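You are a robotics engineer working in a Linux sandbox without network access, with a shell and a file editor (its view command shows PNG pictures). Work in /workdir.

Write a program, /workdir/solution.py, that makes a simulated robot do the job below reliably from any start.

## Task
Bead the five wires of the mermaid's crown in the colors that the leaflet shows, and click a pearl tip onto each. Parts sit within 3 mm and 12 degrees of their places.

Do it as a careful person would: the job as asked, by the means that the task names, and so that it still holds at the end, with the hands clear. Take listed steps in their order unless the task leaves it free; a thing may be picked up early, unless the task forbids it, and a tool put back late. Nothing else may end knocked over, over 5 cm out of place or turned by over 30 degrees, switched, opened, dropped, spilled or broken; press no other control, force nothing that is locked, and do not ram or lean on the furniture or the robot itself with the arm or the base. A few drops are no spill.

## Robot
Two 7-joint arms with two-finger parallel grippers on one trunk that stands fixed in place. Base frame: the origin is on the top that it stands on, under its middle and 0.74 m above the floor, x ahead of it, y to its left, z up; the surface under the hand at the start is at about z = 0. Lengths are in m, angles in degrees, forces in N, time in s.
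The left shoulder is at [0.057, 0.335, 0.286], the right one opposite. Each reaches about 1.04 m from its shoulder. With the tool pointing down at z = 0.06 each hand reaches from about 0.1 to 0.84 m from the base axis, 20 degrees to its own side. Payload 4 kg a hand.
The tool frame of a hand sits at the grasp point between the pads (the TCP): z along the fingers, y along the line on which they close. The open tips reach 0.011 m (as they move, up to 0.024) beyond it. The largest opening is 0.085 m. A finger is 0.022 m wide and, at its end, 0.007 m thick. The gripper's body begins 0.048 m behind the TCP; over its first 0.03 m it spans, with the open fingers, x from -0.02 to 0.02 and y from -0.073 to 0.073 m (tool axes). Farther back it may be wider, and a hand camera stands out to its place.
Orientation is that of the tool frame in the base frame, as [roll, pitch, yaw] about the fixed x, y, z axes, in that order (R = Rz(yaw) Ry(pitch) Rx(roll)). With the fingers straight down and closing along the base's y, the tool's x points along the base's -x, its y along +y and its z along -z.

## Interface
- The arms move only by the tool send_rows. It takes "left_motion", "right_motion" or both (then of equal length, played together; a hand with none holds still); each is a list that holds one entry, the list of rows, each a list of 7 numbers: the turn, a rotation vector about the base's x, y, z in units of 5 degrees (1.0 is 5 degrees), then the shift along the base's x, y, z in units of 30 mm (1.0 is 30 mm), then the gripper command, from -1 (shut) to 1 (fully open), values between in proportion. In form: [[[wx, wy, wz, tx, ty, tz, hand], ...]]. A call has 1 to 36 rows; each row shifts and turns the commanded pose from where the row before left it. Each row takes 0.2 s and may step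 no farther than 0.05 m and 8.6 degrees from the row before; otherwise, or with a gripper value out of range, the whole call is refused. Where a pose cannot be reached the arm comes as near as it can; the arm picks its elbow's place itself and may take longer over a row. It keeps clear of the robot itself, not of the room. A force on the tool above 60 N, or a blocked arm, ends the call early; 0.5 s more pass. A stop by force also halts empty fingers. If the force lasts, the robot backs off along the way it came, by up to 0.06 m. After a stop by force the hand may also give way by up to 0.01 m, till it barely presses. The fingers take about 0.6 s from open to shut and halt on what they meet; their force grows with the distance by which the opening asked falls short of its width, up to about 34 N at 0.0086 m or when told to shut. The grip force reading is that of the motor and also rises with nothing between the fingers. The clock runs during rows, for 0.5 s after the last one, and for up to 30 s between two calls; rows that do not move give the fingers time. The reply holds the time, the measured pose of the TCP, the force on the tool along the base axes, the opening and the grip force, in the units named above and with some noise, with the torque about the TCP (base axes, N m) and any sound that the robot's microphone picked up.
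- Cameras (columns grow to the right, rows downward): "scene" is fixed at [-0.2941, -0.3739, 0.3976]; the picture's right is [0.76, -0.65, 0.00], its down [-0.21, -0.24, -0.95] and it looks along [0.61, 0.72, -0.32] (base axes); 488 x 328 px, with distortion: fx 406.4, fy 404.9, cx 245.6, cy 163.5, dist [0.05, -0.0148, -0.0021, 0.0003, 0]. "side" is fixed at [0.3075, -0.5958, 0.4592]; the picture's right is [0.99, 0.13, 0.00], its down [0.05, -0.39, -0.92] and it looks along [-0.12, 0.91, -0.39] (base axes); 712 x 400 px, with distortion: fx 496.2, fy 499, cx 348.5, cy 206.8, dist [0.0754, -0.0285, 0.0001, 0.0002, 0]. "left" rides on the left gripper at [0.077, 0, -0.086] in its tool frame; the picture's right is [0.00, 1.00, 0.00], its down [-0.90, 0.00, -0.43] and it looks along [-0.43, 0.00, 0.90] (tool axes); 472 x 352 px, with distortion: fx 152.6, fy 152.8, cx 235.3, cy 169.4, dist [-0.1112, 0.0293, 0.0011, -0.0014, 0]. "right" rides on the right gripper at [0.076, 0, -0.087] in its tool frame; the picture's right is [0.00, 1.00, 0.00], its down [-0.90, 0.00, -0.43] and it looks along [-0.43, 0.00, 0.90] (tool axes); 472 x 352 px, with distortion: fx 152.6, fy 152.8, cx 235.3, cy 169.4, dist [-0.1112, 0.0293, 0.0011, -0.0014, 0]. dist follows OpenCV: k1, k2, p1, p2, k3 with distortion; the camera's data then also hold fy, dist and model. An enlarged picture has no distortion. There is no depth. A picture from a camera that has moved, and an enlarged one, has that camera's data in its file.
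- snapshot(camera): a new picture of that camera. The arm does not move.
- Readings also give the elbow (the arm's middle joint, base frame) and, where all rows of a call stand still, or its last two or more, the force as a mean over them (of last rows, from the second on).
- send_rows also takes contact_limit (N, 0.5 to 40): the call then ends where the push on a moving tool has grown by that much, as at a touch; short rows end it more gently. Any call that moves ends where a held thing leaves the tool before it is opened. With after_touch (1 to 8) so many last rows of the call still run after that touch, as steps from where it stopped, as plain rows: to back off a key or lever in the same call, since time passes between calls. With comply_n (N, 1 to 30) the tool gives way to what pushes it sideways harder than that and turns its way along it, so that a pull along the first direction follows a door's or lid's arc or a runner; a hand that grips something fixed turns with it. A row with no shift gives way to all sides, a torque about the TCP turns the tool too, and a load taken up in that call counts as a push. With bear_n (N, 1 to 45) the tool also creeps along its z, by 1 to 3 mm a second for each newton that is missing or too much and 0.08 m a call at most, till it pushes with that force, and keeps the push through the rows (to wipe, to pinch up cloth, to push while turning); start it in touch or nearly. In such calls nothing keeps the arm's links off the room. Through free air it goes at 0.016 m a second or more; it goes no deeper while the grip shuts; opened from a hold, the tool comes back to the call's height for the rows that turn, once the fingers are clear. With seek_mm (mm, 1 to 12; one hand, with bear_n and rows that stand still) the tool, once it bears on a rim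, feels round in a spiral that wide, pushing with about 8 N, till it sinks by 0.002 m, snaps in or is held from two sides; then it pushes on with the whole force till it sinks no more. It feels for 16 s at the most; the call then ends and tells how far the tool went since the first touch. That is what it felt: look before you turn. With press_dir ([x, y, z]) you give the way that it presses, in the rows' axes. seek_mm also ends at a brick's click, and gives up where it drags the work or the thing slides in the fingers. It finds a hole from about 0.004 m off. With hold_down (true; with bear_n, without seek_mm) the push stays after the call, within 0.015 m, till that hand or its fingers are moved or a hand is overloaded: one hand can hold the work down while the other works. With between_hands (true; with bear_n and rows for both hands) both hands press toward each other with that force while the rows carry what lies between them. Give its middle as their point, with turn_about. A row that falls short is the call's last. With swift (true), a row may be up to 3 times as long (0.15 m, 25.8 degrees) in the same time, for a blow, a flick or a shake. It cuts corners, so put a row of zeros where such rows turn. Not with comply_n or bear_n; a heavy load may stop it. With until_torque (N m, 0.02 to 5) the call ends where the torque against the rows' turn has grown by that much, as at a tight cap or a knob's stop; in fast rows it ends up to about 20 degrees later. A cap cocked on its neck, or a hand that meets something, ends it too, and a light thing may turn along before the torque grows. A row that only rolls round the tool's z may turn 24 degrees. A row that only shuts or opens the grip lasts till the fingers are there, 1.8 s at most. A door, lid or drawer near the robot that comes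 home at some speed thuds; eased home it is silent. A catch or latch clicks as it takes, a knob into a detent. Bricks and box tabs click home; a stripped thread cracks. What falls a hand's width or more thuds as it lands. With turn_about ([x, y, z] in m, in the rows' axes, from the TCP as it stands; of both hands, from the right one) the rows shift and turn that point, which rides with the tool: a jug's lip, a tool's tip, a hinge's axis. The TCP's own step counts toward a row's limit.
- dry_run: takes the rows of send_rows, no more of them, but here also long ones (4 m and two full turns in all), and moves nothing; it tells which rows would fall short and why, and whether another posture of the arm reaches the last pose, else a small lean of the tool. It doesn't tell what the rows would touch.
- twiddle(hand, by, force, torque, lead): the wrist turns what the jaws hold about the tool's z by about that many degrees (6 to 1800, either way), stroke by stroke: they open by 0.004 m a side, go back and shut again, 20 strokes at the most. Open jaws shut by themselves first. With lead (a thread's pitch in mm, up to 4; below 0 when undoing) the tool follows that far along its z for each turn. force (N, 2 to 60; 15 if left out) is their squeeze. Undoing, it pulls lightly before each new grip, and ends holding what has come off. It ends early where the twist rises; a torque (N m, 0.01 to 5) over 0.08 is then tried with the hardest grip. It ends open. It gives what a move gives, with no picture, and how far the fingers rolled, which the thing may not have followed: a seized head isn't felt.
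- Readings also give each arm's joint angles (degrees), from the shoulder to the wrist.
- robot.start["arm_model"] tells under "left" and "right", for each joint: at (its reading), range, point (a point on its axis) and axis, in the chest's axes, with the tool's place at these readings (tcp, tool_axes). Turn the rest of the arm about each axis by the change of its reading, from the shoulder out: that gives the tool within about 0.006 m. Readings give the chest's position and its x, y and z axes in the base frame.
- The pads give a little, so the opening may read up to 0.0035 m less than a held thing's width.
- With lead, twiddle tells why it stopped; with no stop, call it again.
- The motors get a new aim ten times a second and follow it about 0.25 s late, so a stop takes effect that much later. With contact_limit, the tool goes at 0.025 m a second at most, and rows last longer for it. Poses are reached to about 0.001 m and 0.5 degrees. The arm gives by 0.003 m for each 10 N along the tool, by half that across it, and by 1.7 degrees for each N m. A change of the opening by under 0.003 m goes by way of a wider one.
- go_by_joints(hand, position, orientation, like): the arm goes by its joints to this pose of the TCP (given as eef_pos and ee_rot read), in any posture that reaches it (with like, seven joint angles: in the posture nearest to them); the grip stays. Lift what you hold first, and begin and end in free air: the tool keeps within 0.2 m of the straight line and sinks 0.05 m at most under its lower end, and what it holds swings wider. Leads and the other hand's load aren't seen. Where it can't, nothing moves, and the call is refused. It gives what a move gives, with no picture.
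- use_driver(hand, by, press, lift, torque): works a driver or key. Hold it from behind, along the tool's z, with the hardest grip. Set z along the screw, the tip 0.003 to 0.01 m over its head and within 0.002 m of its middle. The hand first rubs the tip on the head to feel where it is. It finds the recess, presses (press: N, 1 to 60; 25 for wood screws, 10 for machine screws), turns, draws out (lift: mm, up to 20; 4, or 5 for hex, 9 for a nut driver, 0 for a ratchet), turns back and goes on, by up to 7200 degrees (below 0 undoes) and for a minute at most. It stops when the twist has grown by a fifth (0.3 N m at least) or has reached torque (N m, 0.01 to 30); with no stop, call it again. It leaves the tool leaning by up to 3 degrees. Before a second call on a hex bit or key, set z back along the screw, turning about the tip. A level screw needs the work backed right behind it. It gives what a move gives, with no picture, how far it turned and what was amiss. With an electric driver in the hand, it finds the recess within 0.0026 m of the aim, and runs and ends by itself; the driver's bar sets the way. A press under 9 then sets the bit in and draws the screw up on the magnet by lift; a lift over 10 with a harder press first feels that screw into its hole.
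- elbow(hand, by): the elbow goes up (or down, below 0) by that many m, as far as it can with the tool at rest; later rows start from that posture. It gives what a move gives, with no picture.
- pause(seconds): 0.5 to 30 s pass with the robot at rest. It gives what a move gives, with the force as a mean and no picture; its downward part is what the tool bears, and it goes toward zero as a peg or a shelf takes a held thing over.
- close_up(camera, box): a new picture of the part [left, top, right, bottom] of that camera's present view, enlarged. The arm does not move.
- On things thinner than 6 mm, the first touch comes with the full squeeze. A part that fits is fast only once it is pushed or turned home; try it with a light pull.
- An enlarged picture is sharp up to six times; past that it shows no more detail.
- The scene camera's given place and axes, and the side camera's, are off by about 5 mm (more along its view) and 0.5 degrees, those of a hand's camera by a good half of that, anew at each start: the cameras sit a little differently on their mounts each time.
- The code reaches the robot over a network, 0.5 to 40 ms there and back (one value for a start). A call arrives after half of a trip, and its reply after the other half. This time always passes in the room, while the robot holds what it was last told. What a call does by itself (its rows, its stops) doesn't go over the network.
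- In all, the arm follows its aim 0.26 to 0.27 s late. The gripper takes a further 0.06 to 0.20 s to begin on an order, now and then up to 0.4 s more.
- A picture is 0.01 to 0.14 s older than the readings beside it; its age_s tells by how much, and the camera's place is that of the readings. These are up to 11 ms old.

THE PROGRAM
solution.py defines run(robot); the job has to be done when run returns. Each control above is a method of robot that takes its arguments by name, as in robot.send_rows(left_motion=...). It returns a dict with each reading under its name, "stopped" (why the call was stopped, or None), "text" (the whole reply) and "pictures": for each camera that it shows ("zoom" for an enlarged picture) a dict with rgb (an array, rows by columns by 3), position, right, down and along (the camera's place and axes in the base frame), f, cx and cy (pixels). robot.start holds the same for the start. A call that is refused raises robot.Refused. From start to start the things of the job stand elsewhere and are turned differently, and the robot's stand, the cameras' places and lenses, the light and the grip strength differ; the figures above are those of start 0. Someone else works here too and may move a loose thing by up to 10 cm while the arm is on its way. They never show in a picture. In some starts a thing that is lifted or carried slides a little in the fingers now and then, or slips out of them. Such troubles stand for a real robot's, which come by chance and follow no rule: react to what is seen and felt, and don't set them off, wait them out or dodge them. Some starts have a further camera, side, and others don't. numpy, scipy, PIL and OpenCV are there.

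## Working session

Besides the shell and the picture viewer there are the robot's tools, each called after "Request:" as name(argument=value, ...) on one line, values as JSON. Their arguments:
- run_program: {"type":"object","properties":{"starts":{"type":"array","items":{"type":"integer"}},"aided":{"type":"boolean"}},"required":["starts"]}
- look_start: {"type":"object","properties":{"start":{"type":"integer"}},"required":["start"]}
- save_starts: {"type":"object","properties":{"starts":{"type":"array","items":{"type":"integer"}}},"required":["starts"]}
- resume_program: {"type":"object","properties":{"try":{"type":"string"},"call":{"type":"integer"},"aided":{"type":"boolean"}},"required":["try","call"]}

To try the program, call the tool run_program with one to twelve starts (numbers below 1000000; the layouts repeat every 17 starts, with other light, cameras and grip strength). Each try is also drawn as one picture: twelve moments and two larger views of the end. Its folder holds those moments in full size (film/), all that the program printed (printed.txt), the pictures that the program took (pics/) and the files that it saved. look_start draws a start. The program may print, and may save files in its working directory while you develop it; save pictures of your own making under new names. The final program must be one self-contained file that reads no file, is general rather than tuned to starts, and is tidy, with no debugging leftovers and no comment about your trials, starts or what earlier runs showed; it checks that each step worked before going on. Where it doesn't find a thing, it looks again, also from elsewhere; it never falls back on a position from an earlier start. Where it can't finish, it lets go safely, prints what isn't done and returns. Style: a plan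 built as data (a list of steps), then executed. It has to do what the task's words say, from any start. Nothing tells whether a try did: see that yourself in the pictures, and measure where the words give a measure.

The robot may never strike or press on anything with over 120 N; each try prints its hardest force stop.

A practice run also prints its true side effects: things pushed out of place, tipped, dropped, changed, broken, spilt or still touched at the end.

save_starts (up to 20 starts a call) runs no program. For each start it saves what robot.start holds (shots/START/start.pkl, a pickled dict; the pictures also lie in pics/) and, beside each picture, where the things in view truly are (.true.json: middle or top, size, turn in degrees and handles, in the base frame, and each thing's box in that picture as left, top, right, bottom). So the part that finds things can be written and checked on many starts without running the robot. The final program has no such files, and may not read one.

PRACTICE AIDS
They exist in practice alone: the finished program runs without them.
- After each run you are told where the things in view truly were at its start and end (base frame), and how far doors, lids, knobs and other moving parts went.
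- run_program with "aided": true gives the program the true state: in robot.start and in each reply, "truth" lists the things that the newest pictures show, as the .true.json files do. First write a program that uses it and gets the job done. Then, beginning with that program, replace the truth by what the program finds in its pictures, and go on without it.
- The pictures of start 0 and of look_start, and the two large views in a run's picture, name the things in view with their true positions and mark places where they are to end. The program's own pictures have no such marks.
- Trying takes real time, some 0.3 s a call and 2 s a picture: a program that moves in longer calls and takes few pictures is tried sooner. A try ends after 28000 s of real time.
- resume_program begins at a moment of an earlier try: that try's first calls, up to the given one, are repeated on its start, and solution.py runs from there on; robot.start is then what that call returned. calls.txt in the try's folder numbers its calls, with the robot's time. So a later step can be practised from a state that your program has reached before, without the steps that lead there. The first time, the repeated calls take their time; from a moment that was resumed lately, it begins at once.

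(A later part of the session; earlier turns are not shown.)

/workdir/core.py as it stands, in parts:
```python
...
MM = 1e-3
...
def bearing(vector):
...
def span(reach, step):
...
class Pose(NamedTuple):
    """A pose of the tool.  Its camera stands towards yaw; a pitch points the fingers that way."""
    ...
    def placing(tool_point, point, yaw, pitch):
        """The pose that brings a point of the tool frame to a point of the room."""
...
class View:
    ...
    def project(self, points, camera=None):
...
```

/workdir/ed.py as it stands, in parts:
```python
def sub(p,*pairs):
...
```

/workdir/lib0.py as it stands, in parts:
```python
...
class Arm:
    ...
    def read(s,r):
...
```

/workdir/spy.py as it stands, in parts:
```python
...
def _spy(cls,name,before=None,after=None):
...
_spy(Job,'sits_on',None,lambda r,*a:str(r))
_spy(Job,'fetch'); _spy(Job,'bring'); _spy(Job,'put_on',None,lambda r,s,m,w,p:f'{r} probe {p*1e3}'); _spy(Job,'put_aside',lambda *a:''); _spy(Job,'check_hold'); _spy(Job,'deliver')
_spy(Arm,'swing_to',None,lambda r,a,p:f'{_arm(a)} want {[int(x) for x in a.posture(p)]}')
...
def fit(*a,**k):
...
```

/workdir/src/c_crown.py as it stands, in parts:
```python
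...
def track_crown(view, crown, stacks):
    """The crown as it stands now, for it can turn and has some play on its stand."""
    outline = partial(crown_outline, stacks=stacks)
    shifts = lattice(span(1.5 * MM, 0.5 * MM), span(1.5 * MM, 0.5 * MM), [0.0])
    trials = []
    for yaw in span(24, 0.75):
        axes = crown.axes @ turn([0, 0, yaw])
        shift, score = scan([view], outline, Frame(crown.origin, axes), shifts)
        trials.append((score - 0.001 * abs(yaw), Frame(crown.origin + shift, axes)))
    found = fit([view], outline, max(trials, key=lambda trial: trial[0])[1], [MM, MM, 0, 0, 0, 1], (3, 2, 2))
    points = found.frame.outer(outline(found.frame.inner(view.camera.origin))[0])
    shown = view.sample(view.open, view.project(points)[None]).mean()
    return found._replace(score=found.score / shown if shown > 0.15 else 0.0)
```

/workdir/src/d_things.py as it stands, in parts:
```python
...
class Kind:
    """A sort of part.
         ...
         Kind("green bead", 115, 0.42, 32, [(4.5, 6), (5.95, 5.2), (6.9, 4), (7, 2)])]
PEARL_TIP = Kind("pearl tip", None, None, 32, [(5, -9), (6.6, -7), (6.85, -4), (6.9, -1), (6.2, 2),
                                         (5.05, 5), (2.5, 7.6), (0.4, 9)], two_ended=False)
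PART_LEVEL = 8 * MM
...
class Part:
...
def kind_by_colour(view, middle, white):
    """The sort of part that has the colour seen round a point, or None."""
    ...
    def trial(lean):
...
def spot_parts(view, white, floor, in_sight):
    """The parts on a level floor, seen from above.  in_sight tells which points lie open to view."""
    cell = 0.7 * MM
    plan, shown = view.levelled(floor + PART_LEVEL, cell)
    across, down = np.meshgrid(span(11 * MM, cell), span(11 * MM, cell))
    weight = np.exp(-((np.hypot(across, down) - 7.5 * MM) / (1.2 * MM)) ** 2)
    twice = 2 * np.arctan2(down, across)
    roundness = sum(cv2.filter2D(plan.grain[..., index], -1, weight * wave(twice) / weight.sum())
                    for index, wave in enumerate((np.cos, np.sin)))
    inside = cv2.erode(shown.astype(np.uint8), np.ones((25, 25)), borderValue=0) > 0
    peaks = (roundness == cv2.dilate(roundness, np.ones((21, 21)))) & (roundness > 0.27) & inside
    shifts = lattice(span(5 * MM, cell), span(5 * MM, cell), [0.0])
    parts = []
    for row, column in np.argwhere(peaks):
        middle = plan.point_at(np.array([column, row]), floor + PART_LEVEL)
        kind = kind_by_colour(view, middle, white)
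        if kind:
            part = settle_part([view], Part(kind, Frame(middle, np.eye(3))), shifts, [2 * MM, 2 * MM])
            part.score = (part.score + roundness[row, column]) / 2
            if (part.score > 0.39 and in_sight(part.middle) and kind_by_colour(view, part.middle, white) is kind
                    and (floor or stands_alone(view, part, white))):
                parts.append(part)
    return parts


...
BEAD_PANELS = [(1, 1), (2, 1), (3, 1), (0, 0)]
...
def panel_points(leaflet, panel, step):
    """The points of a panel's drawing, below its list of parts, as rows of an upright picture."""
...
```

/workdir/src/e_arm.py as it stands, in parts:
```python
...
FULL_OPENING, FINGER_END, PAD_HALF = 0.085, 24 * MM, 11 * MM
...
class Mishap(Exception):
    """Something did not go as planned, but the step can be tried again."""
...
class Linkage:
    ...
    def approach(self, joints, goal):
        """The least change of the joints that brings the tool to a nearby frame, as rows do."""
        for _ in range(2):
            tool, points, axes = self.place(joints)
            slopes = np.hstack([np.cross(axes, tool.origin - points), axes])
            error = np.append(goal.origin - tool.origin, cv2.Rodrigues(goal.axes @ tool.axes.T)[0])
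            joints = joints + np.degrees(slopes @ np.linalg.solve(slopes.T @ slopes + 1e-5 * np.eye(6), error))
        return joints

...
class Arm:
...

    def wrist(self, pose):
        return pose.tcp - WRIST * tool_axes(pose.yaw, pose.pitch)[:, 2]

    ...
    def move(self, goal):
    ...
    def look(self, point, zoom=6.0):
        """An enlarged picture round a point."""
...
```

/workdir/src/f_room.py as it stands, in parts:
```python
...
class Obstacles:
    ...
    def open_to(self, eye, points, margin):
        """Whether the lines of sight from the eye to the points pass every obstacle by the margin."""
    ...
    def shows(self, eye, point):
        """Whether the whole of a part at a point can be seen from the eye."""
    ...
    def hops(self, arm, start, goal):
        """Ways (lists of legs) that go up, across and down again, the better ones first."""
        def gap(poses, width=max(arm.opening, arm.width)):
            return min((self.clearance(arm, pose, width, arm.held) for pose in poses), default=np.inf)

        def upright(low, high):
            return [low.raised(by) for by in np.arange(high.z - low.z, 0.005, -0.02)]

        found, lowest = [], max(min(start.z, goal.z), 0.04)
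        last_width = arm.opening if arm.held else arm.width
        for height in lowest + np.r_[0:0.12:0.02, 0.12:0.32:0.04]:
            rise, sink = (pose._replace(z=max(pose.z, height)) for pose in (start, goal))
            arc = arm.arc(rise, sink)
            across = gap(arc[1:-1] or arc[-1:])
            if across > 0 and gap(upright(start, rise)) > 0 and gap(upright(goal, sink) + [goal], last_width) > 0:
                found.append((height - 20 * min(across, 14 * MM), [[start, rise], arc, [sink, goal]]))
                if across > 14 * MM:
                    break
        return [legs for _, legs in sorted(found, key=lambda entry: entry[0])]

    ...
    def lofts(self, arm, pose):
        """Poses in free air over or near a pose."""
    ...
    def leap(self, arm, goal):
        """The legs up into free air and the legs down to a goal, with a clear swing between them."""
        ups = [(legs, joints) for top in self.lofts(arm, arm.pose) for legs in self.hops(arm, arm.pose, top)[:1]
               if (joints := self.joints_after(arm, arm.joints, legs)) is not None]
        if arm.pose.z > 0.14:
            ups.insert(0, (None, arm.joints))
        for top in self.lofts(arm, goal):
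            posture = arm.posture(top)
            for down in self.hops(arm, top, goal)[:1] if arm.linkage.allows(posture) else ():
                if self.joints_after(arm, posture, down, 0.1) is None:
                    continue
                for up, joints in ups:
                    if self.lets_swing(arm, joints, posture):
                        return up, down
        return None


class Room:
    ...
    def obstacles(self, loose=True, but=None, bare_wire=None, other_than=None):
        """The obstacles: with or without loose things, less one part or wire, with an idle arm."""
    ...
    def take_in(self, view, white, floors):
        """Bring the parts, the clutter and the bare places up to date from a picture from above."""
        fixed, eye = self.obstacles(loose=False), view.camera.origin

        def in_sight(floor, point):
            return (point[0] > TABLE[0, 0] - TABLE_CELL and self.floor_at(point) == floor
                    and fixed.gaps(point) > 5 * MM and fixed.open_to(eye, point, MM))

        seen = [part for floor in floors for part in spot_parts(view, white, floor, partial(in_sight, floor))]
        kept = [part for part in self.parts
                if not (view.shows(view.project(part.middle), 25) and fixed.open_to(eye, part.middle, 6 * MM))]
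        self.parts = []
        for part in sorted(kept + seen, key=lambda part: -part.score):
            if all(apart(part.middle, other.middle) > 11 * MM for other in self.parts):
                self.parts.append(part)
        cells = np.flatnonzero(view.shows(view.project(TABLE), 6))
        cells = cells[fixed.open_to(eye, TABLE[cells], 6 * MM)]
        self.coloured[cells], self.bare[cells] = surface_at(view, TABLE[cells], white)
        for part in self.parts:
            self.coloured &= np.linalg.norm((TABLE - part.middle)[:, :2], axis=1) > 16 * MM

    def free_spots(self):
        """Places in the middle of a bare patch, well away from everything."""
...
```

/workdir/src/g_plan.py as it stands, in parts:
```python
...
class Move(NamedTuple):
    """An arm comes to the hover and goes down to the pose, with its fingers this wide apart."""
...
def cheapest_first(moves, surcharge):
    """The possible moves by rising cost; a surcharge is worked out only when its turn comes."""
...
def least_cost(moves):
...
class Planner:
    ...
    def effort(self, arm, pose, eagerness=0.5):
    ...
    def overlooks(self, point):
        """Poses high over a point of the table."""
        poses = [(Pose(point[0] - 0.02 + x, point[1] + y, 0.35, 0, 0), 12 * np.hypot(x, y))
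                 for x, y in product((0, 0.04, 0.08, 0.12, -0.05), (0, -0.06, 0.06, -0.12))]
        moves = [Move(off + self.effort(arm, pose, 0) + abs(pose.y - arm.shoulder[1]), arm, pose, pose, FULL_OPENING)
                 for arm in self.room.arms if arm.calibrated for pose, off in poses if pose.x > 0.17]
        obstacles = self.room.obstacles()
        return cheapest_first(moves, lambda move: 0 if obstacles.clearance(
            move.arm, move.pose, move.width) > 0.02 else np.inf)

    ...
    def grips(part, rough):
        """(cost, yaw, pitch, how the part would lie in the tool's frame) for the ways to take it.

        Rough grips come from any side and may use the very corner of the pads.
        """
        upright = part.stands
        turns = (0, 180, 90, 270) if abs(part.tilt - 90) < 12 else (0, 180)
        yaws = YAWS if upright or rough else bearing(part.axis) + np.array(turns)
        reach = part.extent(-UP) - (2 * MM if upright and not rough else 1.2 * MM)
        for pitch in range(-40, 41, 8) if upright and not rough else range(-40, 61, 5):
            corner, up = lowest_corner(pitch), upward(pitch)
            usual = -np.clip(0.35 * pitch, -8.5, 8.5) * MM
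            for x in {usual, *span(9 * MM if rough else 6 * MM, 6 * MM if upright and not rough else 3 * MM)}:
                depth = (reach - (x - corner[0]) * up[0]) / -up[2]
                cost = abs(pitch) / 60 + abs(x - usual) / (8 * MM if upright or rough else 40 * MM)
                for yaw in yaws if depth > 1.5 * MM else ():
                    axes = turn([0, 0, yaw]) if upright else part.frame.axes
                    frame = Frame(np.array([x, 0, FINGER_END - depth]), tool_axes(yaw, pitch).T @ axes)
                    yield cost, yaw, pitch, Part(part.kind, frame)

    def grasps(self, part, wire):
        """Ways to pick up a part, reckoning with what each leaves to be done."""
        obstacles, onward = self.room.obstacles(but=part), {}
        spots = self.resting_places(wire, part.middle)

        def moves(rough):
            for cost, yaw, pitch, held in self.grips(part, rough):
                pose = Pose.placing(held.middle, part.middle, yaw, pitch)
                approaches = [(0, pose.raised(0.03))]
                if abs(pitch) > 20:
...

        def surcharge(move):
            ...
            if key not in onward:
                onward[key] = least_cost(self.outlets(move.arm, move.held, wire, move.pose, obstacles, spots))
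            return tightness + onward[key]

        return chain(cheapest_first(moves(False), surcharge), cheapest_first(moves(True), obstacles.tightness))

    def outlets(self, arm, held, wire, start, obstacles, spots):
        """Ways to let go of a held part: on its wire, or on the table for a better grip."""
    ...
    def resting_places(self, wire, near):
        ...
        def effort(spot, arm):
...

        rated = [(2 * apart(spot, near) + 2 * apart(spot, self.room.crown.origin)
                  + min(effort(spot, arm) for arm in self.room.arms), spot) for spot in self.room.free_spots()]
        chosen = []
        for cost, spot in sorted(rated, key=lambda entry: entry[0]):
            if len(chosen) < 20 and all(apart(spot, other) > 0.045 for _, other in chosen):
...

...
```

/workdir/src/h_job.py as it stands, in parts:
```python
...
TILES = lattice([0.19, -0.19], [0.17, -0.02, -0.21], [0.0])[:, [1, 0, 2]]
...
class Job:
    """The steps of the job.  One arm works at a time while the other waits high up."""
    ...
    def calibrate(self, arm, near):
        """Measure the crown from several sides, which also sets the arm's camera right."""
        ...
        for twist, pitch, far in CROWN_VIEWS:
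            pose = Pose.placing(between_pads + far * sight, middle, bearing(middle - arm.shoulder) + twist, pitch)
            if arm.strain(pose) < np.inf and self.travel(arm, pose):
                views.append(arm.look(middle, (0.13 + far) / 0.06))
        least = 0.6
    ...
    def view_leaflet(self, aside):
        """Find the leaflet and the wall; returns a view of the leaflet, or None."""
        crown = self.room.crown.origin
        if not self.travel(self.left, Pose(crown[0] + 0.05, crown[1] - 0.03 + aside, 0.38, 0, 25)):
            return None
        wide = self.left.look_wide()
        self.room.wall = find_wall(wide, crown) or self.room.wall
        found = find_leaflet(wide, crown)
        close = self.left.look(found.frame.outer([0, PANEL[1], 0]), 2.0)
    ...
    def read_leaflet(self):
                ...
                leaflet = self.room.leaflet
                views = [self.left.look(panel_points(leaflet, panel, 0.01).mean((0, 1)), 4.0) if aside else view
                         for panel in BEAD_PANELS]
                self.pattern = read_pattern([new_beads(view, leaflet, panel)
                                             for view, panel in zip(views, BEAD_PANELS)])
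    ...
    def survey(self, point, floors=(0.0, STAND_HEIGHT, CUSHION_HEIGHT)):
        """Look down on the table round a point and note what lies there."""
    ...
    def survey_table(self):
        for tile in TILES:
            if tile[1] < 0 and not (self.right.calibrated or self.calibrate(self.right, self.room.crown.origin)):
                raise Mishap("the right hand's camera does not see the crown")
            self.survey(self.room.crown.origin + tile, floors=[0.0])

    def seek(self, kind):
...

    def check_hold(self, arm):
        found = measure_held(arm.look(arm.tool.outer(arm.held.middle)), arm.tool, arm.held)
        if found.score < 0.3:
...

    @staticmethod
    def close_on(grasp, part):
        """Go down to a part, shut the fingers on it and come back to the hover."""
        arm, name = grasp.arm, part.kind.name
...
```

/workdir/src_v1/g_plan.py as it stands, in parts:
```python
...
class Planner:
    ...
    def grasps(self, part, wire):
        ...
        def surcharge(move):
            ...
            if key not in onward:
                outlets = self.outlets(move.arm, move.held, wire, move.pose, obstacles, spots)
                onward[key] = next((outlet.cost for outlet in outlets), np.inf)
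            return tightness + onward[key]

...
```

```bash
cd /workdir && python - <<'E'
from ed import *
sub('c_crown.py','''    found = fit([view], outline, max(trials, key=lambda trial: trial[0])[1], [MM, MM, 0, 0, 0, 1], (3, 2, 2))
''','''    start = max(trials, key=lambda trial: trial[0])[1]
    found = fit([view], outline, start, [MM, MM, 0, 0, 0, 1], (3, 2, 2))
''')
sub('d_things.py','''            if (part.score > 0.39 and in_sight(part.middle) and kind_by_colour(view, part.middle, white) is kind
                    and (floor''','''            if (part.score > 0.39 and in_sight(part.middle)
                    and kind_by_colour(view, part.middle, white) is kind
                    and (floor''','''PEARL_TIP = Kind("pearl tip", None, None, 32, [(5, -9), (6.6, -7), (6.85, -4), (6.9, -1), (6.2, 2),
                                         (5.05, 5)''','''PEARL_TIP = Kind("pearl tip", None, None, 32, [(5, -9), (6.6, -7), (6.85, -4), (6.9, -1), (6.2, 2),
                                               (5.05, 5)''')
sub('e_arm.py','''            joints = joints + np.degrees(slopes @ np.linalg.solve(slopes.T @ slopes + 1e-5 * np.eye(6), error))
''','''            change = slopes @ np.linalg.solve(slopes.T @ slopes + 1e-5 * np.eye(6), error)
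            joints = joints + np.degrees(change)
''','''    def wrist(self, pose):''','''    @staticmethod
    def wrist(pose):''')
sub('f_room.py','''            if across > 0 and gap(upright(start, rise)) > 0 and gap(upright(goal, sink) + [goal], last_width) > 0:
''','''            if (across > 0 and gap(upright(start, rise)) > 0
                    and gap(upright(goal, sink) + [goal], last_width) > 0):
''','''        ups = [(legs, joints) for top in self.lofts(arm, arm.pose) for legs in self.hops(arm, arm.pose, top)[:1]
''','''        ups = [(legs, joints) for top in self.lofts(arm, arm.pose)
               for legs in self.hops(arm, arm.pose, top)[:1]
''','''        seen = [part for floor in floors for part in spot_parts(view, white, floor, partial(in_sight, floor))]
        kept = [part for part in self.parts
                if not (view.shows(view.project(part.middle), 25) and fixed.open_to(eye, part.middle, 6 * MM))]
''','''        seen = [part for floor in floors
                for part in spot_parts(view, white, floor, partial(in_sight, floor))]
        kept = [part for part in self.parts if not view.shows(view.project(part.middle), 25)
                or not fixed.open_to(eye, part.middle, 6 * MM)]
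''')
sub('g_plan.py','''        moves = [Move(off + self.effort(arm, pose, 0) + abs(pose.y - arm.shoulder[1]), arm, pose, pose, FULL_OPENING)
                 for arm''','''        moves = [Move(off + self.effort(arm, pose, 0) + abs(pose.y - arm.shoulder[1]),
                      arm, pose, pose, FULL_OPENING)
                 for arm''','''        for pitch in range(-40, 41, 8) if upright and not rough else range(-40, 61, 5):
''','''        for pitch in range(-40, 41, 8) if easy else range(-40, 61, 5):
''','''            for x in {usual, *span(9 * MM if rough else 6 * MM, 6 * MM if upright and not rough else 3 * MM)}:
''','''            for x in {usual, *span(9 * MM if rough else 6 * MM, 6 * MM if easy else 3 * MM)}:
''','''        upright = part.stands
''','''        upright, easy = part.stands, part.stands and not rough
''','(2 * MM if upright and not rough else 1.2 * MM)','(2 * MM if easy else 1.2 * MM)',
'''                onward[key] = least_cost(self.outlets(move.arm, move.held, wire, move.pose, obstacles, spots))
''','''                outlets = self.outlets(move.arm, move.held, wire, move.pose, obstacles, spots)
                onward[key] = least_cost(outlets)
''','''        return chain(cheapest_first(moves(False), surcharge), cheapest_first(moves(True), obstacles.tightness))
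''','''        return chain(cheapest_first(moves(False), surcharge),
                     cheapest_first(moves(True), obstacles.tightness))
''','''                  + min(effort(spot, arm) for arm in self.room.arms), spot) for spot in self.room.free_spots()]
''','''                  + min(effort(spot, arm) for arm in self.room.arms), spot)
                 for spot in self.room.free_spots()]
''')
sub('h_job.py','''            pose = Pose.placing(between_pads + far * sight, middle, bearing(middle - arm.shoulder) + twist, pitch)
''','''            yaw = bearing(middle - arm.shoulder) + twist
            pose = Pose.placing(between_pads + far * sight, middle, yaw, pitch)
''','''                views = [self.left.look(panel_points(leaflet, panel, 0.01).mean((0, 1)), 4.0) if aside else view
                         for panel in BEAD_PANELS]
''','''                views = [self.left.look(panel_points(leaflet, panel, 0.01).mean((0, 1)), 4.0)
                         if aside else view for panel in BEAD_PANELS]
''','''        for tile in TILES:
            if tile[1] < 0 and not (self.right.calibrated or self.calibrate(self.right, self.room.crown.origin)):
                raise Mishap("the right hand's camera does not see the crown")
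            self.survey(self.room.crown.origin + tile, floors=[0.0])
''','''        crown = self.room.crown.origin
        for tile in TILES:
            if tile[1] < 0 and not (self.right.calibrated or self.calibrate(self.right, crown)):
                raise Mishap("the right hand's camera does not see the crown")
            self.survey(crown + tile, floors=[0.0])
''','''    def check_hold(self, arm):
''','''    @staticmethod
    def check_hold(arm):
''')
s=open('/workdir/spy.py').read()
s=s.replace("_spy(Job,'check_hold');","_spy(Job,'check_hold'); Job.check_hold=staticmethod(Job.check_hold);")
open('/workdir/spy.py','w').write(s)
E
./mkdev.sh; python lint.py; timeout 300 python t_plan3.py 1 2 | cut -c1-200
```

```text
unused run 1939
2 30s sim429 init cal6 cal5^^^ survey pu^^L0 te^R0 yeR-24(3.0) teR0 puR0 yeR0 te^^L-16 yeL-32 pu^R16 yeR0 pu^^L0 piL-8 peL-40(3.3) pe^L-16 pe^L-8 peL0 end
```

Request:
run_program(starts=[102,103,107,109,111,112,115,116,117,118,126,133], aided=true)

```text
start 102: the program ran to its end; ended at 782 s after 509 calls; force stops 0; side effects: none; picture: runs/020_start102/film.png
truly, at the start (base frame, m): purple bead middle [0.123, 0.171, 0.007], turned -155.0 degrees; teal bead middle [0.179, 0.345, 0.008], turned -61.0 degrees; yellow bead middle [0.385, 0.347, 0.01], turned -146.0 degrees; purple bead middle [0.223, -0.004, 0.012], turned -174.0 degrees; yellow bead middle [0.234, 0.24, 0.005], turned -87.0 degrees; teal bead middle [0.515, 0.497, 0.008], turned 123.0 degrees; yellow bead middle [0.3, 0.31, 0.005], turned 43.0 degrees; pink bead middle [0.192, -0.071, 0.006], turned 51.0 degrees; teal bead middle [0.398, -0.053, 0.013], turned 89.0 degrees; yellow bead middle [0.185, 0.129, 0.005], turned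 -8.0 degrees; purple bead middle [0.476, 0.448, 0.012], turned 124.0 degrees; purple bead middle [0.448, 0.43, 0.012], turned 74.0 degrees; pearl tip middle [0.482, 0.403, 0.009], turned -170.0 degrees; pearl tip middle [0.21, 0.173, 0.009], turned -125.0 degrees; pearl tip middle [0.355, 0.011, 0.014], turned 128.0 degrees; pearl tip middle [0.203, 0.071, 0.007], turned -74.0 degrees
truly, at the end (base frame, m): purple bead middle [0.325, 0.267, 0.047], turned -158.0 degrees; teal bead middle [0.282, 0.194, 0.048], turned 25.0 degrees; yellow bead middle [0.277, 0.227, 0.071], turned -118.0 degrees; purple bead middle [0.305, 0.171, 0.047], turned -133.0 degrees; yellow bead middle [0.294, 0.256, 0.061], turned -60.0 degrees; teal bead middle [0.277, 0.227, 0.058], turned 135.0 degrees; yellow bead middle [0.282, 0.194, 0.061], turned 40.0 degrees; pink bead middle [0.277, 0.226, 0.082], turned 79.0 degrees; teal bead middle [0.294, 0.256, 0.048], turned 87.0 degrees; yellow bead middle [0.277, 0.227, 0.045], turned -10.0 degrees; purple bead middle [0.282, 0.193, 0.073], turned 51.0 degrees; purple bead middle [0.294, 0.255, 0.073], turned 56.0 degrees; pearl tip middle [0.294, 0.255, 0.089], turned 175.0 degrees; pearl tip middle [0.277, 0.227, 0.097], turned -126.0 degrees; pearl tip middle [0.325, 0.267, 0.063], turned -174.0 degrees; pearl tip middle [0.281, 0.194, 0.089], turned -149.0 degrees
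The crown is finished.

start 103: the program ran to its end; ended at 766 s after 504 calls; force stops 0; side effects: none; picture: runs/020_start103/film.png
truly, at the start (base frame, m): purple bead middle [0.391, -0.032, 0.012], turned 116.0 degrees; teal bead middle [0.361, 0.5, 0.008], turned -7.0 degrees; yellow bead middle [0.284, -0.071, 0.005], turned -103.0 degrees; purple bead middle [0.178, -0.051, 0.007], turned -81.0 degrees; yellow bead middle [0.196, 0.341, 0.005], turned 178.0 degrees; teal bead middle [0.479, 0.529, 0.008], turned -144.0 degrees; yellow bead middle [0.373, 0.324, 0.008], turned 154.0 degrees; pink bead middle [0.262, 0.012, 0.011], turned -56.0 degrees; teal bead middle [0.164, 0.198, 0.008], turned 175.0 degrees; yellow bead middle [0.116, 0.17, 0.005], turned -34.0 degrees; purple bead middle [0.427, 0.399, 0.012], turned -28.0 degrees; purple bead middle [0.21, 0.286, 0.007], turned -142.0 degrees; pearl tip middle [0.344, 0.571, 0.009], turned -17.0 degrees; pearl tip middle [0.403, 0.497, 0.009], turned -49.0 degrees; pearl tip middle [0.286, 0.329, 0.009], turned -55.0 degrees; pearl tip middle [0.143, 0.121, 0.009], turned -165.0 degrees
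truly, at the end (base frame, m): purple bead middle [0.294, 0.256, 0.073], turned 112.0 degrees; teal bead middle [0.276, 0.228, 0.058], turned 62.0 degrees; yellow bead middle [0.276, 0.228, 0.045], turned -91.0 degrees; purple bead middle [0.324, 0.267, 0.047], turned -99.0 degrees; yellow bead middle [0.279, 0.194, 0.061], turned -157.0 degrees; teal bead middle [0.279, 0.195, 0.048], turned 150.0 degrees; yellow bead middle [0.276, 0.228, 0.071], turned 107.0 degrees; pink bead middle [0.275, 0.228, 0.082], turned -57.0 degrees; teal bead middle [0.294, 0.256, 0.048], turned 172.0 degrees; yellow bead middle [0.293, 0.256, 0.061], turned -39.0 degrees; purple bead middle [0.279, 0.194, 0.073], turned -92.0 degrees; purple bead middle [0.303, 0.17, 0.047], turned -103.0 degrees; pearl tip middle [0.279, 0.194, 0.089], turned 28.0 degrees; pearl tip middle [0.276, 0.227, 0.096], turned -49.0 degrees; pearl tip middle [0.293, 0.255, 0.089], turned -56.0 degrees; pearl tip middle [0.302, 0.17, 0.063], turned -164.0 degrees
The crown is finished.

start 107: the program ran to its end; ended at 674 s after 471 calls; force stops 0; side effects: none; picture: runs/020_start107/film.png
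truly, at the start (base frame, m): purple bead middle [0.361, -0.287, 0.012], turned 173.0 degrees; teal bead middle [0.38, 0.055, 0.013], turned -84.0 degrees; yellow bead middle [0.131, -0.2, 0.005], turned 103.0 degrees; purple bead middle [0.112, -0.133, 0.007], turned -21.0 degrees; yellow bead middle [0.176, 0.176, 0.005], turned 95.0 degrees; teal bead middle [0.335, 0.266, 0.008], turned 23.0 degrees; yellow bead middle [0.162, -0.053, 0.005], turned 154.0 degrees; pink bead middle [0.243, 0.018, 0.006], turned 52.0 degrees; teal bead middle [0.174, 0.025, 0.008], turned -150.0 degrees; yellow bead middle [0.313, -0.381, 0.005], turned 84.0 degrees; purple bead middle [0.236, 0.22, 0.007], turned 48.0 degrees; purple bead middle [0.209, 0.041, 0.007], turned 98.0 degrees; pearl tip middle [0.34, 0.163, 0.014], turned 52.0 degrees; pearl tip middle [0.447, 0.178, 0.014], turned -105.0 degrees; pearl tip middle [0.166, 0.093, 0.009], turned -29.0 degrees; pearl tip middle [0.207, -0.13, 0.009], turned -77.0 degrees
truly, at the end (base frame, m): purple bead middle [0.293, -0.029, 0.073], turned -158.0 degrees; teal bead middle [0.282, -0.09, 0.048], turned -101.0 degrees; yellow bead middle [0.277, -0.058, 0.045], turned 11.0 degrees; purple bead middle [0.323, -0.016, 0.047], turned -36.0 degrees; yellow bead middle [0.292, -0.029, 0.061], turned 94.0 degrees; teal bead middle [0.277, -0.058, 0.058], turned 20.0 degrees; yellow bead middle [0.277, -0.058, 0.071], turned 152.0 degrees; pink bead middle [0.277, -0.058, 0.082], turned 35.0 degrees; teal bead middle [0.293, -0.029, 0.048], turned -165.0 degrees; yellow bead middle [0.282, -0.09, 0.061], turned 156.0 degrees; purple bead middle [0.306, -0.113, 0.047], turned 29.0 degrees; purple bead middle [0.282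, -0.09, 0.073], turned 95.0 degrees; pearl tip middle [0.323, -0.015, 0.063], turned 51.0 degrees; pearl tip middle [0.292, -0.029, 0.089], turned -106.0 degrees; pearl tip middle [0.282, -0.091, 0.089], turned 1.0 degrees; pearl tip middle [0.307, -0.113, 0.063], turned -32.0 degrees
The crown is finished.

start 109: the program ran to its end; ended at 996 s after 611 calls; force stops 0; side effects: none; picture: runs/020_start109/film.png
truly, at the start (base frame, m): purple bead middle [0.253, -0.358, 0.007], turned 146.0 degrees; teal bead middle [0.215, 0.053, 0.008], turned 149.0 degrees; yellow bead middle [0.188, 0.005, 0.005], turned 48.0 degrees; purple bead middle [0.148, -0.015, 0.007], turned 84.0 degrees; yellow bead middle [0.524, 0.214, 0.005], turned 128.0 degrees; teal bead middle [0.305, 0.035, 0.008], turned 162.0 degrees; yellow bead middle [0.178, -0.048, 0.005], turned -20.0 degrees; pink bead middle [0.137, -0.348, 0.006], turned 155.0 degrees; teal bead middle [0.13, -0.06, 0.008], turned -4.0 degrees; yellow bead middle [0.319, -0.299, 0.01], turned -164.0 degrees; purple bead middle [0.129, 0.16, 0.007], turned 179.0 degrees; purple bead middle [0.122, -0.14, 0.007], turned 95.0 degrees; pearl tip middle [0.102, 0.044, 0.009], turned 126.0 degrees; pearl tip middle [0.242, 0.017, 0.009], turned -30.0 degrees; pearl tip middle [0.362, 0.034, 0.007], turned 173.0 degrees; pearl tip middle [0.443, -0.326, 0.009], turned 143.0 degrees
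truly, at the end (base frame, m): purple bead middle [0.321, -0.018, 0.047], turned 117.0 degrees; teal bead middle [0.29, -0.032, 0.048], turned 72.0 degrees; yellow bead middle [0.282, -0.095, 0.061], turned 41.0 degrees; purple bead middle [0.282, -0.094, 0.073], turned 82.0 degrees; yellow bead middle [0.276, -0.061, 0.071], turned 36.0 degrees; teal bead middle [0.277, -0.061, 0.058], turned 43.0 degrees; yellow bead middle [0.277, -0.061, 0.045], turned -36.0 degrees; pink bead middle [0.276, -0.061, 0.082], turned 108.0 degrees; teal bead middle [0.282, -0.095, 0.048], turned -4.0 degrees; yellow bead middle [0.29, -0.032, 0.061], turned -148.0 degrees; purple bead middle [0.308, -0.116, 0.047], turned -140.0 degrees; purple bead middle [0.291, -0.031, 0.073], turned 98.0 degrees; pearl tip middle [0.291, -0.032, 0.089], turned 126.0 degrees; pearl tip middle [0.307, -0.116, 0.063], turned -2.0 degrees; pearl tip middle [0.282, -0.094, 0.088], turned 84.0 degrees; pearl tip middle [0.276, -0.061, 0.096], turned 142.0 degrees
Mishap in 'mount a yellow bead on wire 3': the yellow bead has slipped from the fingertips.
Mishap in 'mount a yellow bead on wire 2': the yellow bead is not where it was.
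The crown is finished.

start 111: the program ran to its end; ended at 1065 s after 892 calls; force stops 0; side effects: none; picture: runs/020_start111/film.png
truly, at the start (base frame, m): purple bead middle [0.373, -0.05, 0.012], turned 178.0 degrees; teal bead middle [0.163, 0.23, 0.008], turned -161.0 degrees; yellow bead middle [0.222, 0.275, 0.005], turned 28.0 degrees; purple bead middle [0.138, -0.073, 0.007], turned -29.0 degrees; yellow bead middle [0.221, 0.49, 0.005], turned 95.0 degrees; teal bead middle [0.152, 0.173, 0.008], turned 42.0 degrees; yellow bead middle [0.272, -0.048, 0.008], turned -61.0 degrees; pink bead middle [0.419, -0.029, 0.007], turned -102.0 degrees; teal bead middle [0.262, 0.126, 0.008], turned -176.0 degrees; yellow bead middle [0.204, 0.016, 0.008], turned 11.0 degrees; purple bead middle [0.55, 0.494, 0.007], turned 90.0 degrees; purple bead middle [0.378, 0.303, 0.007], turned -63.0 degrees; pearl tip middle [0.269, 0.554, 0.009], turned 172.0 degrees; pearl tip middle [0.146, 0.496, 0.009], turned 147.0 degrees; pearl tip middle [0.113, 0.402, 0.009], turned 145.0 degrees; pearl tip middle [0.112, 0.113, 0.009], turned -128.0 degrees
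truly, at the end (base frame, m): purple bead middle [0.306, 0.171, 0.047], turned -129.0 degrees; teal bead middle [0.278, 0.227, 0.058], turned -133.0 degrees; yellow bead middle [0.294, 0.255, 0.061], turned 57.0 degrees; purple bead middle [0.325, 0.268, 0.047], turned -107.0 degrees; yellow bead middle [0.282, 0.193, 0.061], turned 4.0 degrees; teal bead middle [0.294, 0.255, 0.048], turned 41.0 degrees; yellow bead middle [0.277, 0.226, 0.071], turned -87.0 degrees; pink bead middle [0.277, 0.227, 0.082], turned 101.0 degrees; teal bead middle [0.282, 0.193, 0.048], turned 172.0 degrees; yellow bead middle [0.277, 0.227, 0.045], turned 74.0 degrees; purple bead middle [0.282, 0.194, 0.073], turned 13.0 degrees; purple bead middle [0.294, 0.255, 0.073], turned -49.0 degrees; pearl tip middle [0.305, 0.171, 0.063], turned 97.0 degrees; pearl tip middle [0.281, 0.194, 0.089], turned 145.0 degrees; pearl tip middle [0.277, 0.227, 0.097], turned 114.0 degrees; pearl tip middle [0.325, 0.268, 0.063], turned -156.0 degrees
Mishap in 'mount a purple bead on wire 1': the purple bead has been moved.
Mishap in 'mount a pink bead on wire 3': there is no clear way to put down the pink bead.
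The crown is finished.

start 112: the program ran to its end; ended at 764 s after 516 calls; force stops 0; side effects: none; picture: runs/020_start112/film.png
truly, at the start (base frame, m): purple bead middle [0.378, -0.026, 0.012], turned -107.0 degrees; teal bead middle [0.357, 0.425, 0.013], turned -36.0 degrees; yellow bead middle [0.187, 0.171, 0.005], turned -172.0 degrees; purple bead middle [0.116, -0.075, 0.007], turned 85.0 degrees; yellow bead middle [0.444, 0.547, 0.005], turned 9.0 degrees; teal bead middle [0.446, 0.445, 0.013], turned -82.0 degrees; yellow bead middle [0.299, 0.012, 0.01], turned -173.0 degrees; pink bead middle [0.211, 0.322, 0.006], turned 78.0 degrees; teal bead middle [0.405, 0.335, 0.013], turned 32.0 degrees; yellow bead middle [0.19, -0.065, 0.005], turned -58.0 degrees; purple bead middle [0.198, 0.394, 0.007], turned 30.0 degrees; purple bead middle [0.516, 0.52, 0.007], turned -131.0 degrees; pearl tip middle [0.342, 0.518, 0.009], turned 63.0 degrees; pearl tip middle [0.242, 0.291, 0.009], turned -85.0 degrees; pearl tip middle [0.387, 0.389, 0.014], turned -53.0 degrees; pearl tip middle [0.395, -0.097, 0.009], turned 143.0 degrees
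truly, at the end (base frame, m): purple bead middle [0.294, 0.255, 0.073], turned -105.0 degrees; teal bead middle [0.277, 0.226, 0.058], turned -49.0 degrees; yellow bead middle [0.277, 0.226, 0.045], turned -173.0 degrees; purple bead middle [0.325, 0.267, 0.047], turned 23.0 degrees; yellow bead middle [0.277, 0.226, 0.071], turned 25.0 degrees; teal bead middle [0.282, 0.193, 0.048], turned -157.0 degrees; yellow bead middle [0.281, 0.193, 0.061], turned -142.0 degrees; pink bead middle [0.278, 0.225, 0.082], turned 77.0 degrees; teal bead middle [0.293, 0.255, 0.048], turned 28.0 degrees; yellow bead middle [0.294, 0.255, 0.061], turned -60.0 degrees; purple bead middle [0.305, 0.169, 0.047], turned 59.0 degrees; purple bead middle [0.281, 0.193, 0.073], turned 170.0 degrees; pearl tip middle [0.305, 0.17, 0.063], turned 3.0 degrees; pearl tip middle [0.277, 0.226, 0.096], turned -100.0 degrees; pearl tip middle [0.324, 0.267, 0.063], turned -51.0 degrees; pearl tip middle [0.281, 0.193, 0.089], turned -156.0 degrees
Mishap in 'mount a teal bead on wire 2': the teal bead has slipped from the fingertips.
Mishap in 'mount a teal bead on wire 2': the teal bead is not where it was.
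The crown is finished.

start 115: the program ran to its end; ended at 734 s after 501 calls; force stops 0; side effects: none; picture: runs/020_start115/film.png
truly, at the start (base frame, m): purple bead middle [0.167, -0.375, 0.007], turned 73.0 degrees; teal bead middle [0.315, 0.256, 0.008], turned 44.0 degrees; yellow bead middle [0.174, -0.296, 0.005], turned 150.0 degrees; purple bead middle [0.358, -0.296, 0.007], turned -89.0 degrees; yellow bead middle [0.514, 0.211, 0.005], turned -132.0 degrees; teal bead middle [0.204, 0.031, 0.008], turned -2.0 degrees; yellow bead middle [0.176, 0.061, 0.005], turned -81.0 degrees; pink bead middle [0.239, 0.057, 0.006], turned 100.0 degrees; teal bead middle [0.304, -0.273, 0.013], turned 169.0 degrees; yellow bead middle [0.316, -0.35, 0.005], turned -42.0 degrees; purple bead middle [0.176, -0.001, 0.007], turned -176.0 degrees; purple bead middle [0.194, 0.271, 0.007], turned -26.0 degrees; pearl tip middle [0.546, 0.197, 0.009], turned 127.0 degrees; pearl tip middle [0.141, -0.016, 0.009], turned -145.0 degrees; pearl tip middle [0.332, 0.082, 0.014], turned 95.0 degrees; pearl tip middle [0.462, -0.358, 0.009], turned 134.0 degrees
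truly, at the end (base frame, m): purple bead middle [0.324, -0.016, 0.047], turned 102.0 degrees; yellow bead middle [0.283, -0.093, 0.061], turned 120.0 degrees; purple bead middle [0.284, -0.093, 0.073], turned -88.0 degrees; yellow bead middle [0.277, -0.059, 0.071], turned 134.0 degrees; teal bead middle [0.293, -0.03, 0.048], turned -18.0 degrees; yellow bead middle [0.277, -0.059, 0.045], turned -110.0 degrees; pink bead middle [0.277, -0.06, 0.082], turned 94.0 degrees; purple bead middle [0.308, -0.115, 0.047], turned -70.0 degrees; pearl tip middle [0.308, -0.114, 0.063], turned 96.0 degrees; pearl tip middle [0.283, -0.092, 0.089], turned -84.0 degrees; pearl tip middle [0.293, -0.03, 0.089], turned 112.0 degrees; pearl tip middle [0.277, -0.06, 0.097], turned -121.0 degrees; pearl tip middle [0.323, -0.017, 0.063], turned 26.0 degrees
Mishap in 'mount a pearl tip on wire 5': the pearl tip is not where it was.
The crown is finished.

start 116: the program ran to its end; ended at 729 s after 478 calls; force stops 0; side effects: none; picture: runs/020_start116/film.png
truly, at the start (base frame, m): purple bead middle [0.163, -0.332, 0.007], turned -104.0 degrees; teal bead middle [0.316, 0.159, 0.013], turned -79.0 degrees; yellow bead middle [0.174, -0.11, 0.005], turned 166.0 degrees; purple bead middle [0.275, -0.252, 0.012], turned 107.0 degrees; yellow bead middle [0.219, 0.009, 0.005], turned 106.0 degrees; teal bead middle [0.34, 0.286, 0.008], turned -161.0 degrees; yellow bead middle [0.097, -0.138, 0.005], turned -89.0 degrees; pink bead middle [0.125, -0.013, 0.006], turned -141.0 degrees; teal bead middle [0.26, -0.324, 0.013], turned -13.0 degrees; yellow bead middle [0.159, -0.18, 0.005], turned 56.0 degrees; purple bead middle [0.528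, 0.166, 0.007], turned -141.0 degrees; purple bead middle [0.45, 0.218, 0.007], turned 168.0 degrees; pearl tip middle [0.221, 0.245, 0.009], turned 75.0 degrees; pearl tip middle [0.152, 0.178, 0.009], turned -87.0 degrees; pearl tip middle [0.157, 0.012, 0.009], turned 127.0 degrees; pearl tip middle [0.28, 0.037, 0.009], turned -41.0 degrees
truly, at the end (base frame, m): purple bead middle [0.324, -0.017, 0.047], turned -136.0 degrees; teal bead middle [0.295, -0.03, 0.048], turned -169.0 degrees; yellow bead middle [0.294, -0.03, 0.061], turned 149.0 degrees; purple bead middle [0.295, -0.029, 0.073], turned 91.0 degrees; yellow bead middle [0.278, -0.058, 0.045], turned 74.0 degrees; teal bead middle [0.282, -0.09, 0.048], turned 151.0 degrees; yellow bead middle [0.282, -0.09, 0.061], turned -89.0 degrees; pink bead middle [0.278, -0.058, 0.082], turned -158.0 degrees; teal bead middle [0.278, -0.058, 0.058], turned -16.0 degrees; yellow bead middle [0.277, -0.058, 0.071], turned 39.0 degrees; purple bead middle [0.307, -0.114, 0.047], turned -172.0 degrees; purple bead middle [0.282, -0.09, 0.073], turned 92.0 degrees; pearl tip middle [0.294, -0.029, 0.089], turned 75.0 degrees; pearl tip middle [0.306, -0.114, 0.063], turned -27.0 degrees; pearl tip middle [0.278, -0.058, 0.097], turned 127.0 degrees; pearl tip middle [0.282, -0.091, 0.089], turned -26.0 degrees
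The crown is finished.

start 117: the program ran to its end; ended at 741 s after 492 calls; force stops 0; side effects: none; picture: runs/020_start117/film.png
truly, at the start (base frame, m): purple bead middle [0.471, -0.105, 0.007], turned 110.0 degrees; teal bead middle [0.5, 0.501, 0.008], turned -145.0 degrees; yellow bead middle [0.205, 0.268, 0.005], turned 157.0 degrees; purple bead middle [0.161, 0.104, 0.007], turned 40.0 degrees; yellow bead middle [0.233, 0.548, 0.005], turned -38.0 degrees; teal bead middle [0.171, 0.236, 0.008], turned 98.0 degrees; yellow bead middle [0.423, -0.058, 0.005], turned 118.0 degrees; pink bead middle [0.289, 0.283, 0.006], turned 146.0 degrees; teal bead middle [0.315, -0.03, 0.013], turned 122.0 degrees; yellow bead middle [0.066, -0.065, 0.005], turned -163.0 degrees; purple bead middle [0.239, 0.385, 0.007], turned 85.0 degrees; purple bead middle [0.198, 0.476, 0.007], turned -171.0 degrees; pearl tip middle [0.315, 0.541, 0.009], turned -58.0 degrees; pearl tip middle [0.229, 0.327, 0.009], turned 124.0 degrees; pearl tip middle [0.302, 0.373, 0.014], turned -116.0 degrees; pearl tip middle [0.125, 0.18, 0.009], turned -45.0 degrees
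truly, at the end (base frame, m): purple bead middle [0.3, 0.17, 0.047], turned 118.0 degrees; teal bead middle [0.275, 0.227, 0.058], turned -137.0 degrees; yellow bead middle [0.278, 0.195, 0.061], turned 166.0 degrees; purple bead middle [0.325, 0.266, 0.047], turned 21.0 degrees; yellow bead middle [0.276, 0.227, 0.071], turned -61.0 degrees; teal bead middle [0.279, 0.195, 0.048], turned 135.0 degrees; yellow bead middle [0.293, 0.256, 0.061], turned 113.0 degrees; pink bead middle [0.276, 0.227, 0.082], turned 94.0 degrees; teal bead middle [0.293, 0.255, 0.048], turned 119.0 degrees; yellow bead middle [0.276, 0.227, 0.045], turned 145.0 degrees; purple bead middle [0.294, 0.255, 0.073], turned 79.0 degrees; purple bead middle [0.278, 0.194, 0.073], turned 166.0 degrees; pearl tip middle [0.278, 0.195, 0.089], turned -163.0 degrees; pearl tip middle [0.276, 0.228, 0.097], turned 124.0 degrees; pearl tip middle [0.325, 0.266, 0.063], turned -135.0 degrees; pearl tip middle [0.294, 0.255, 0.089], turned -45.0 degrees
The crown is finished.

start 118: the program ran to its end; ended at 824 s after 533 calls; force stops 0; side effects: none; picture: runs/020_start118/film.png
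truly, at the start (base frame, m): purple bead middle [0.282, -0.073, 0.007], turned -150.0 degrees; teal bead middle [0.313, 0.348, 0.008], turned -146.0 degrees; yellow bead middle [0.224, 0.222, 0.005], turned 130.0 degrees; purple bead middle [0.146, 0.085, 0.007], turned -125.0 degrees; yellow bead middle [0.39, 0.492, 0.01], turned -87.0 degrees; teal bead middle [0.35, 0.513, 0.013], turned 108.0 degrees; yellow bead middle [0.171, 0.241, 0.005], turned -55.0 degrees; pink bead middle [0.126, 0.28, 0.006], turned -140.0 degrees; teal bead middle [0.161, -0.054, 0.008], turned 122.0 degrees; yellow bead middle [0.397, -0.011, 0.01], turned -57.0 degrees; purple bead middle [0.193, 0.176, 0.007], turned 62.0 degrees; purple bead middle [0.41, 0.414, 0.012], turned -83.0 degrees; pearl tip middle [0.217, 0.447, 0.007], turned -88.0 degrees; pearl tip middle [0.487, 0.427, 0.009], turned 154.0 degrees; pearl tip middle [0.228, 0.33, 0.009], turned 28.0 degrees; pearl tip middle [0.323, -0.092, 0.009], turned -76.0 degrees
truly, at the end (base frame, m): purple bead middle [0.324, 0.268, 0.047], turned -152.0 degrees; teal bead middle [0.282, 0.193, 0.048], turned -147.0 degrees; yellow bead middle [0.293, 0.256, 0.061], turned 143.0 degrees; purple bead middle [0.305, 0.171, 0.047], turned -86.0 degrees; yellow bead middle [0.277, 0.226, 0.071], turned -88.0 degrees; teal bead middle [0.277, 0.226, 0.058], turned 137.0 degrees; yellow bead middle [0.282, 0.192, 0.061], turned 5.0 degrees; pink bead middle [0.277, 0.226, 0.082], turned -142.0 degrees; teal bead middle [0.294, 0.255, 0.048], turned 105.0 degrees; yellow bead middle [0.277, 0.226, 0.045], turned -41.0 degrees; purple bead middle [0.294, 0.255, 0.073], turned 51.0 degrees; purple bead middle [0.282,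 0.192, 0.073], turned -130.0 degrees; pearl tip middle [0.306, 0.17, 0.063], turned 89.0 degrees; pearl tip middle [0.277, 0.226, 0.096], turned 155.0 degrees; pearl tip middle [0.324, 0.268, 0.063], turned 12.0 degrees; pearl tip middle [0.293, 0.255, 0.089], turned -76.0 degrees
Mishap in 'mount a teal bead on wire 4': the teal bead has been moved.
The crown is finished.

start 126: the program ran to its end; ended at 915 s after 550 calls; force stops 0; side effects: none; picture: runs/020_start126/film.png
truly, at the start (base frame, m): purple bead middle [0.253, -0.358, 0.007], turned 146.0 degrees; teal bead middle [0.215, 0.053, 0.008], turned 149.0 degrees; yellow bead middle [0.188, 0.005, 0.005], turned 48.0 degrees; purple bead middle [0.148, -0.015, 0.007], turned 84.0 degrees; yellow bead middle [0.524, 0.214, 0.005], turned 128.0 degrees; teal bead middle [0.305, 0.035, 0.008], turned 162.0 degrees; yellow bead middle [0.178, -0.048, 0.005], turned -20.0 degrees; pink bead middle [0.137, -0.348, 0.006], turned 155.0 degrees; teal bead middle [0.13, -0.06, 0.008], turned -4.0 degrees; yellow bead middle [0.319, -0.299, 0.01], turned -164.0 degrees; purple bead middle [0.129, 0.16, 0.007], turned 179.0 degrees; purple bead middle [0.122, -0.14, 0.007], turned 95.0 degrees; pearl tip middle [0.102, 0.044, 0.009], turned 126.0 degrees; pearl tip middle [0.242, 0.017, 0.009], turned -30.0 degrees; pearl tip middle [0.362, 0.034, 0.007], turned 173.0 degrees; pearl tip middle [0.443, -0.326, 0.009], turned 143.0 degrees
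truly, at the end (base frame, m): purple bead middle [0.321, -0.017, 0.047], turned -171.0 degrees; teal bead middle [0.29, -0.029, 0.048], turned 103.0 degrees; yellow bead middle [0.274, -0.058, 0.045], turned 13.0 degrees; purple bead middle [0.28, -0.091, 0.073], turned 79.0 degrees; yellow bead middle [0.274, -0.058, 0.071], turned 33.0 degrees; teal bead middle [0.274, -0.058, 0.058], turned 34.0 degrees; yellow bead middle [0.29, -0.029, 0.061], turned -22.0 degrees; pink bead middle [0.274, -0.059, 0.082], turned 90.0 degrees; teal bead middle [0.279, -0.091, 0.048], turned -8.0 degrees; yellow bead middle [0.279, -0.091, 0.061], turned -109.0 degrees; purple bead middle [0.303, -0.114, 0.047], turned 114.0 degrees; purple bead middle [0.29, -0.029, 0.073], turned 93.0 degrees; pearl tip middle [0.29, -0.029, 0.089], turned 126.0 degrees; pearl tip middle [0.274, -0.058, 0.097], turned -44.0 degrees; pearl tip middle [0.304, -0.114, 0.063], turned 137.0 degrees; pearl tip middle [0.279, -0.091, 0.089], turned 168.0 degrees
The crown is finished.

start 133: the program ran to its end; ended at 784 s after 529 calls; force stops 0; side effects: none; picture: runs/020_start133/film.png
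truly, at the start (base frame, m): purple bead middle [0.163, -0.332, 0.007], turned -104.0 degrees; teal bead middle [0.316, 0.159, 0.013], turned -79.0 degrees; yellow bead middle [0.174, -0.11, 0.005], turned 166.0 degrees; purple bead middle [0.275, -0.252, 0.012], turned 107.0 degrees; yellow bead middle [0.219, 0.009, 0.005], turned 106.0 degrees; teal bead middle [0.34, 0.286, 0.008], turned -161.0 degrees; yellow bead middle [0.097, -0.138, 0.005], turned -89.0 degrees; pink bead middle [0.125, -0.013, 0.006], turned -141.0 degrees; teal bead middle [0.26, -0.324, 0.013], turned -13.0 degrees; yellow bead middle [0.159, -0.18, 0.005], turned 56.0 degrees; purple bead middle [0.528, 0.166, 0.007], turned -141.0 degrees; purple bead middle [0.45, 0.218, 0.007], turned 168.0 degrees; pearl tip middle [0.221, 0.245, 0.009], turned 75.0 degrees; pearl tip middle [0.152, 0.178, 0.009], turned -87.0 degrees; pearl tip middle [0.157, 0.012, 0.009], turned 127.0 degrees; pearl tip middle [0.28, 0.037, 0.009], turned -41.0 degrees
truly, at the end (base frame, m): purple bead middle [0.324, -0.017, 0.047], turned -136.0 degrees; teal bead middle [0.293, -0.03, 0.048], turned -47.0 degrees; yellow bead middle [0.283, -0.092, 0.061], turned 164.0 degrees; purple bead middle [0.283, -0.092, 0.073], turned 107.0 degrees; yellow bead middle [0.278, -0.059, 0.045], turned 89.0 degrees; teal bead middle [0.283, -0.092, 0.048], turned 151.0 degrees; yellow bead middle [0.293, -0.03, 0.061], turned -90.0 degrees; pink bead middle [0.278, -0.06, 0.082], turned -160.0 degrees; teal bead middle [0.277, -0.059, 0.058], turned -33.0 degrees; yellow bead middle [0.277, -0.059, 0.071], turned 36.0 degrees; purple bead middle [0.308, -0.115, 0.047], turned -158.0 degrees; purple bead middle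 [0.293, -0.03, 0.073], turned 104.0 degrees; pearl tip middle [0.283, -0.092, 0.089], turned 106.0 degrees; pearl tip middle [0.307, -0.115, 0.063], turned -47.0 degrees; pearl tip middle [0.293, -0.03, 0.089], turned 128.0 degrees; pearl tip middle [0.277, -0.06, 0.096], turned -41.0 degrees
Mishap in 'mount a pearl tip on wire 2': the pearl tip has slipped from the fingertips.
The crown is finished.
```

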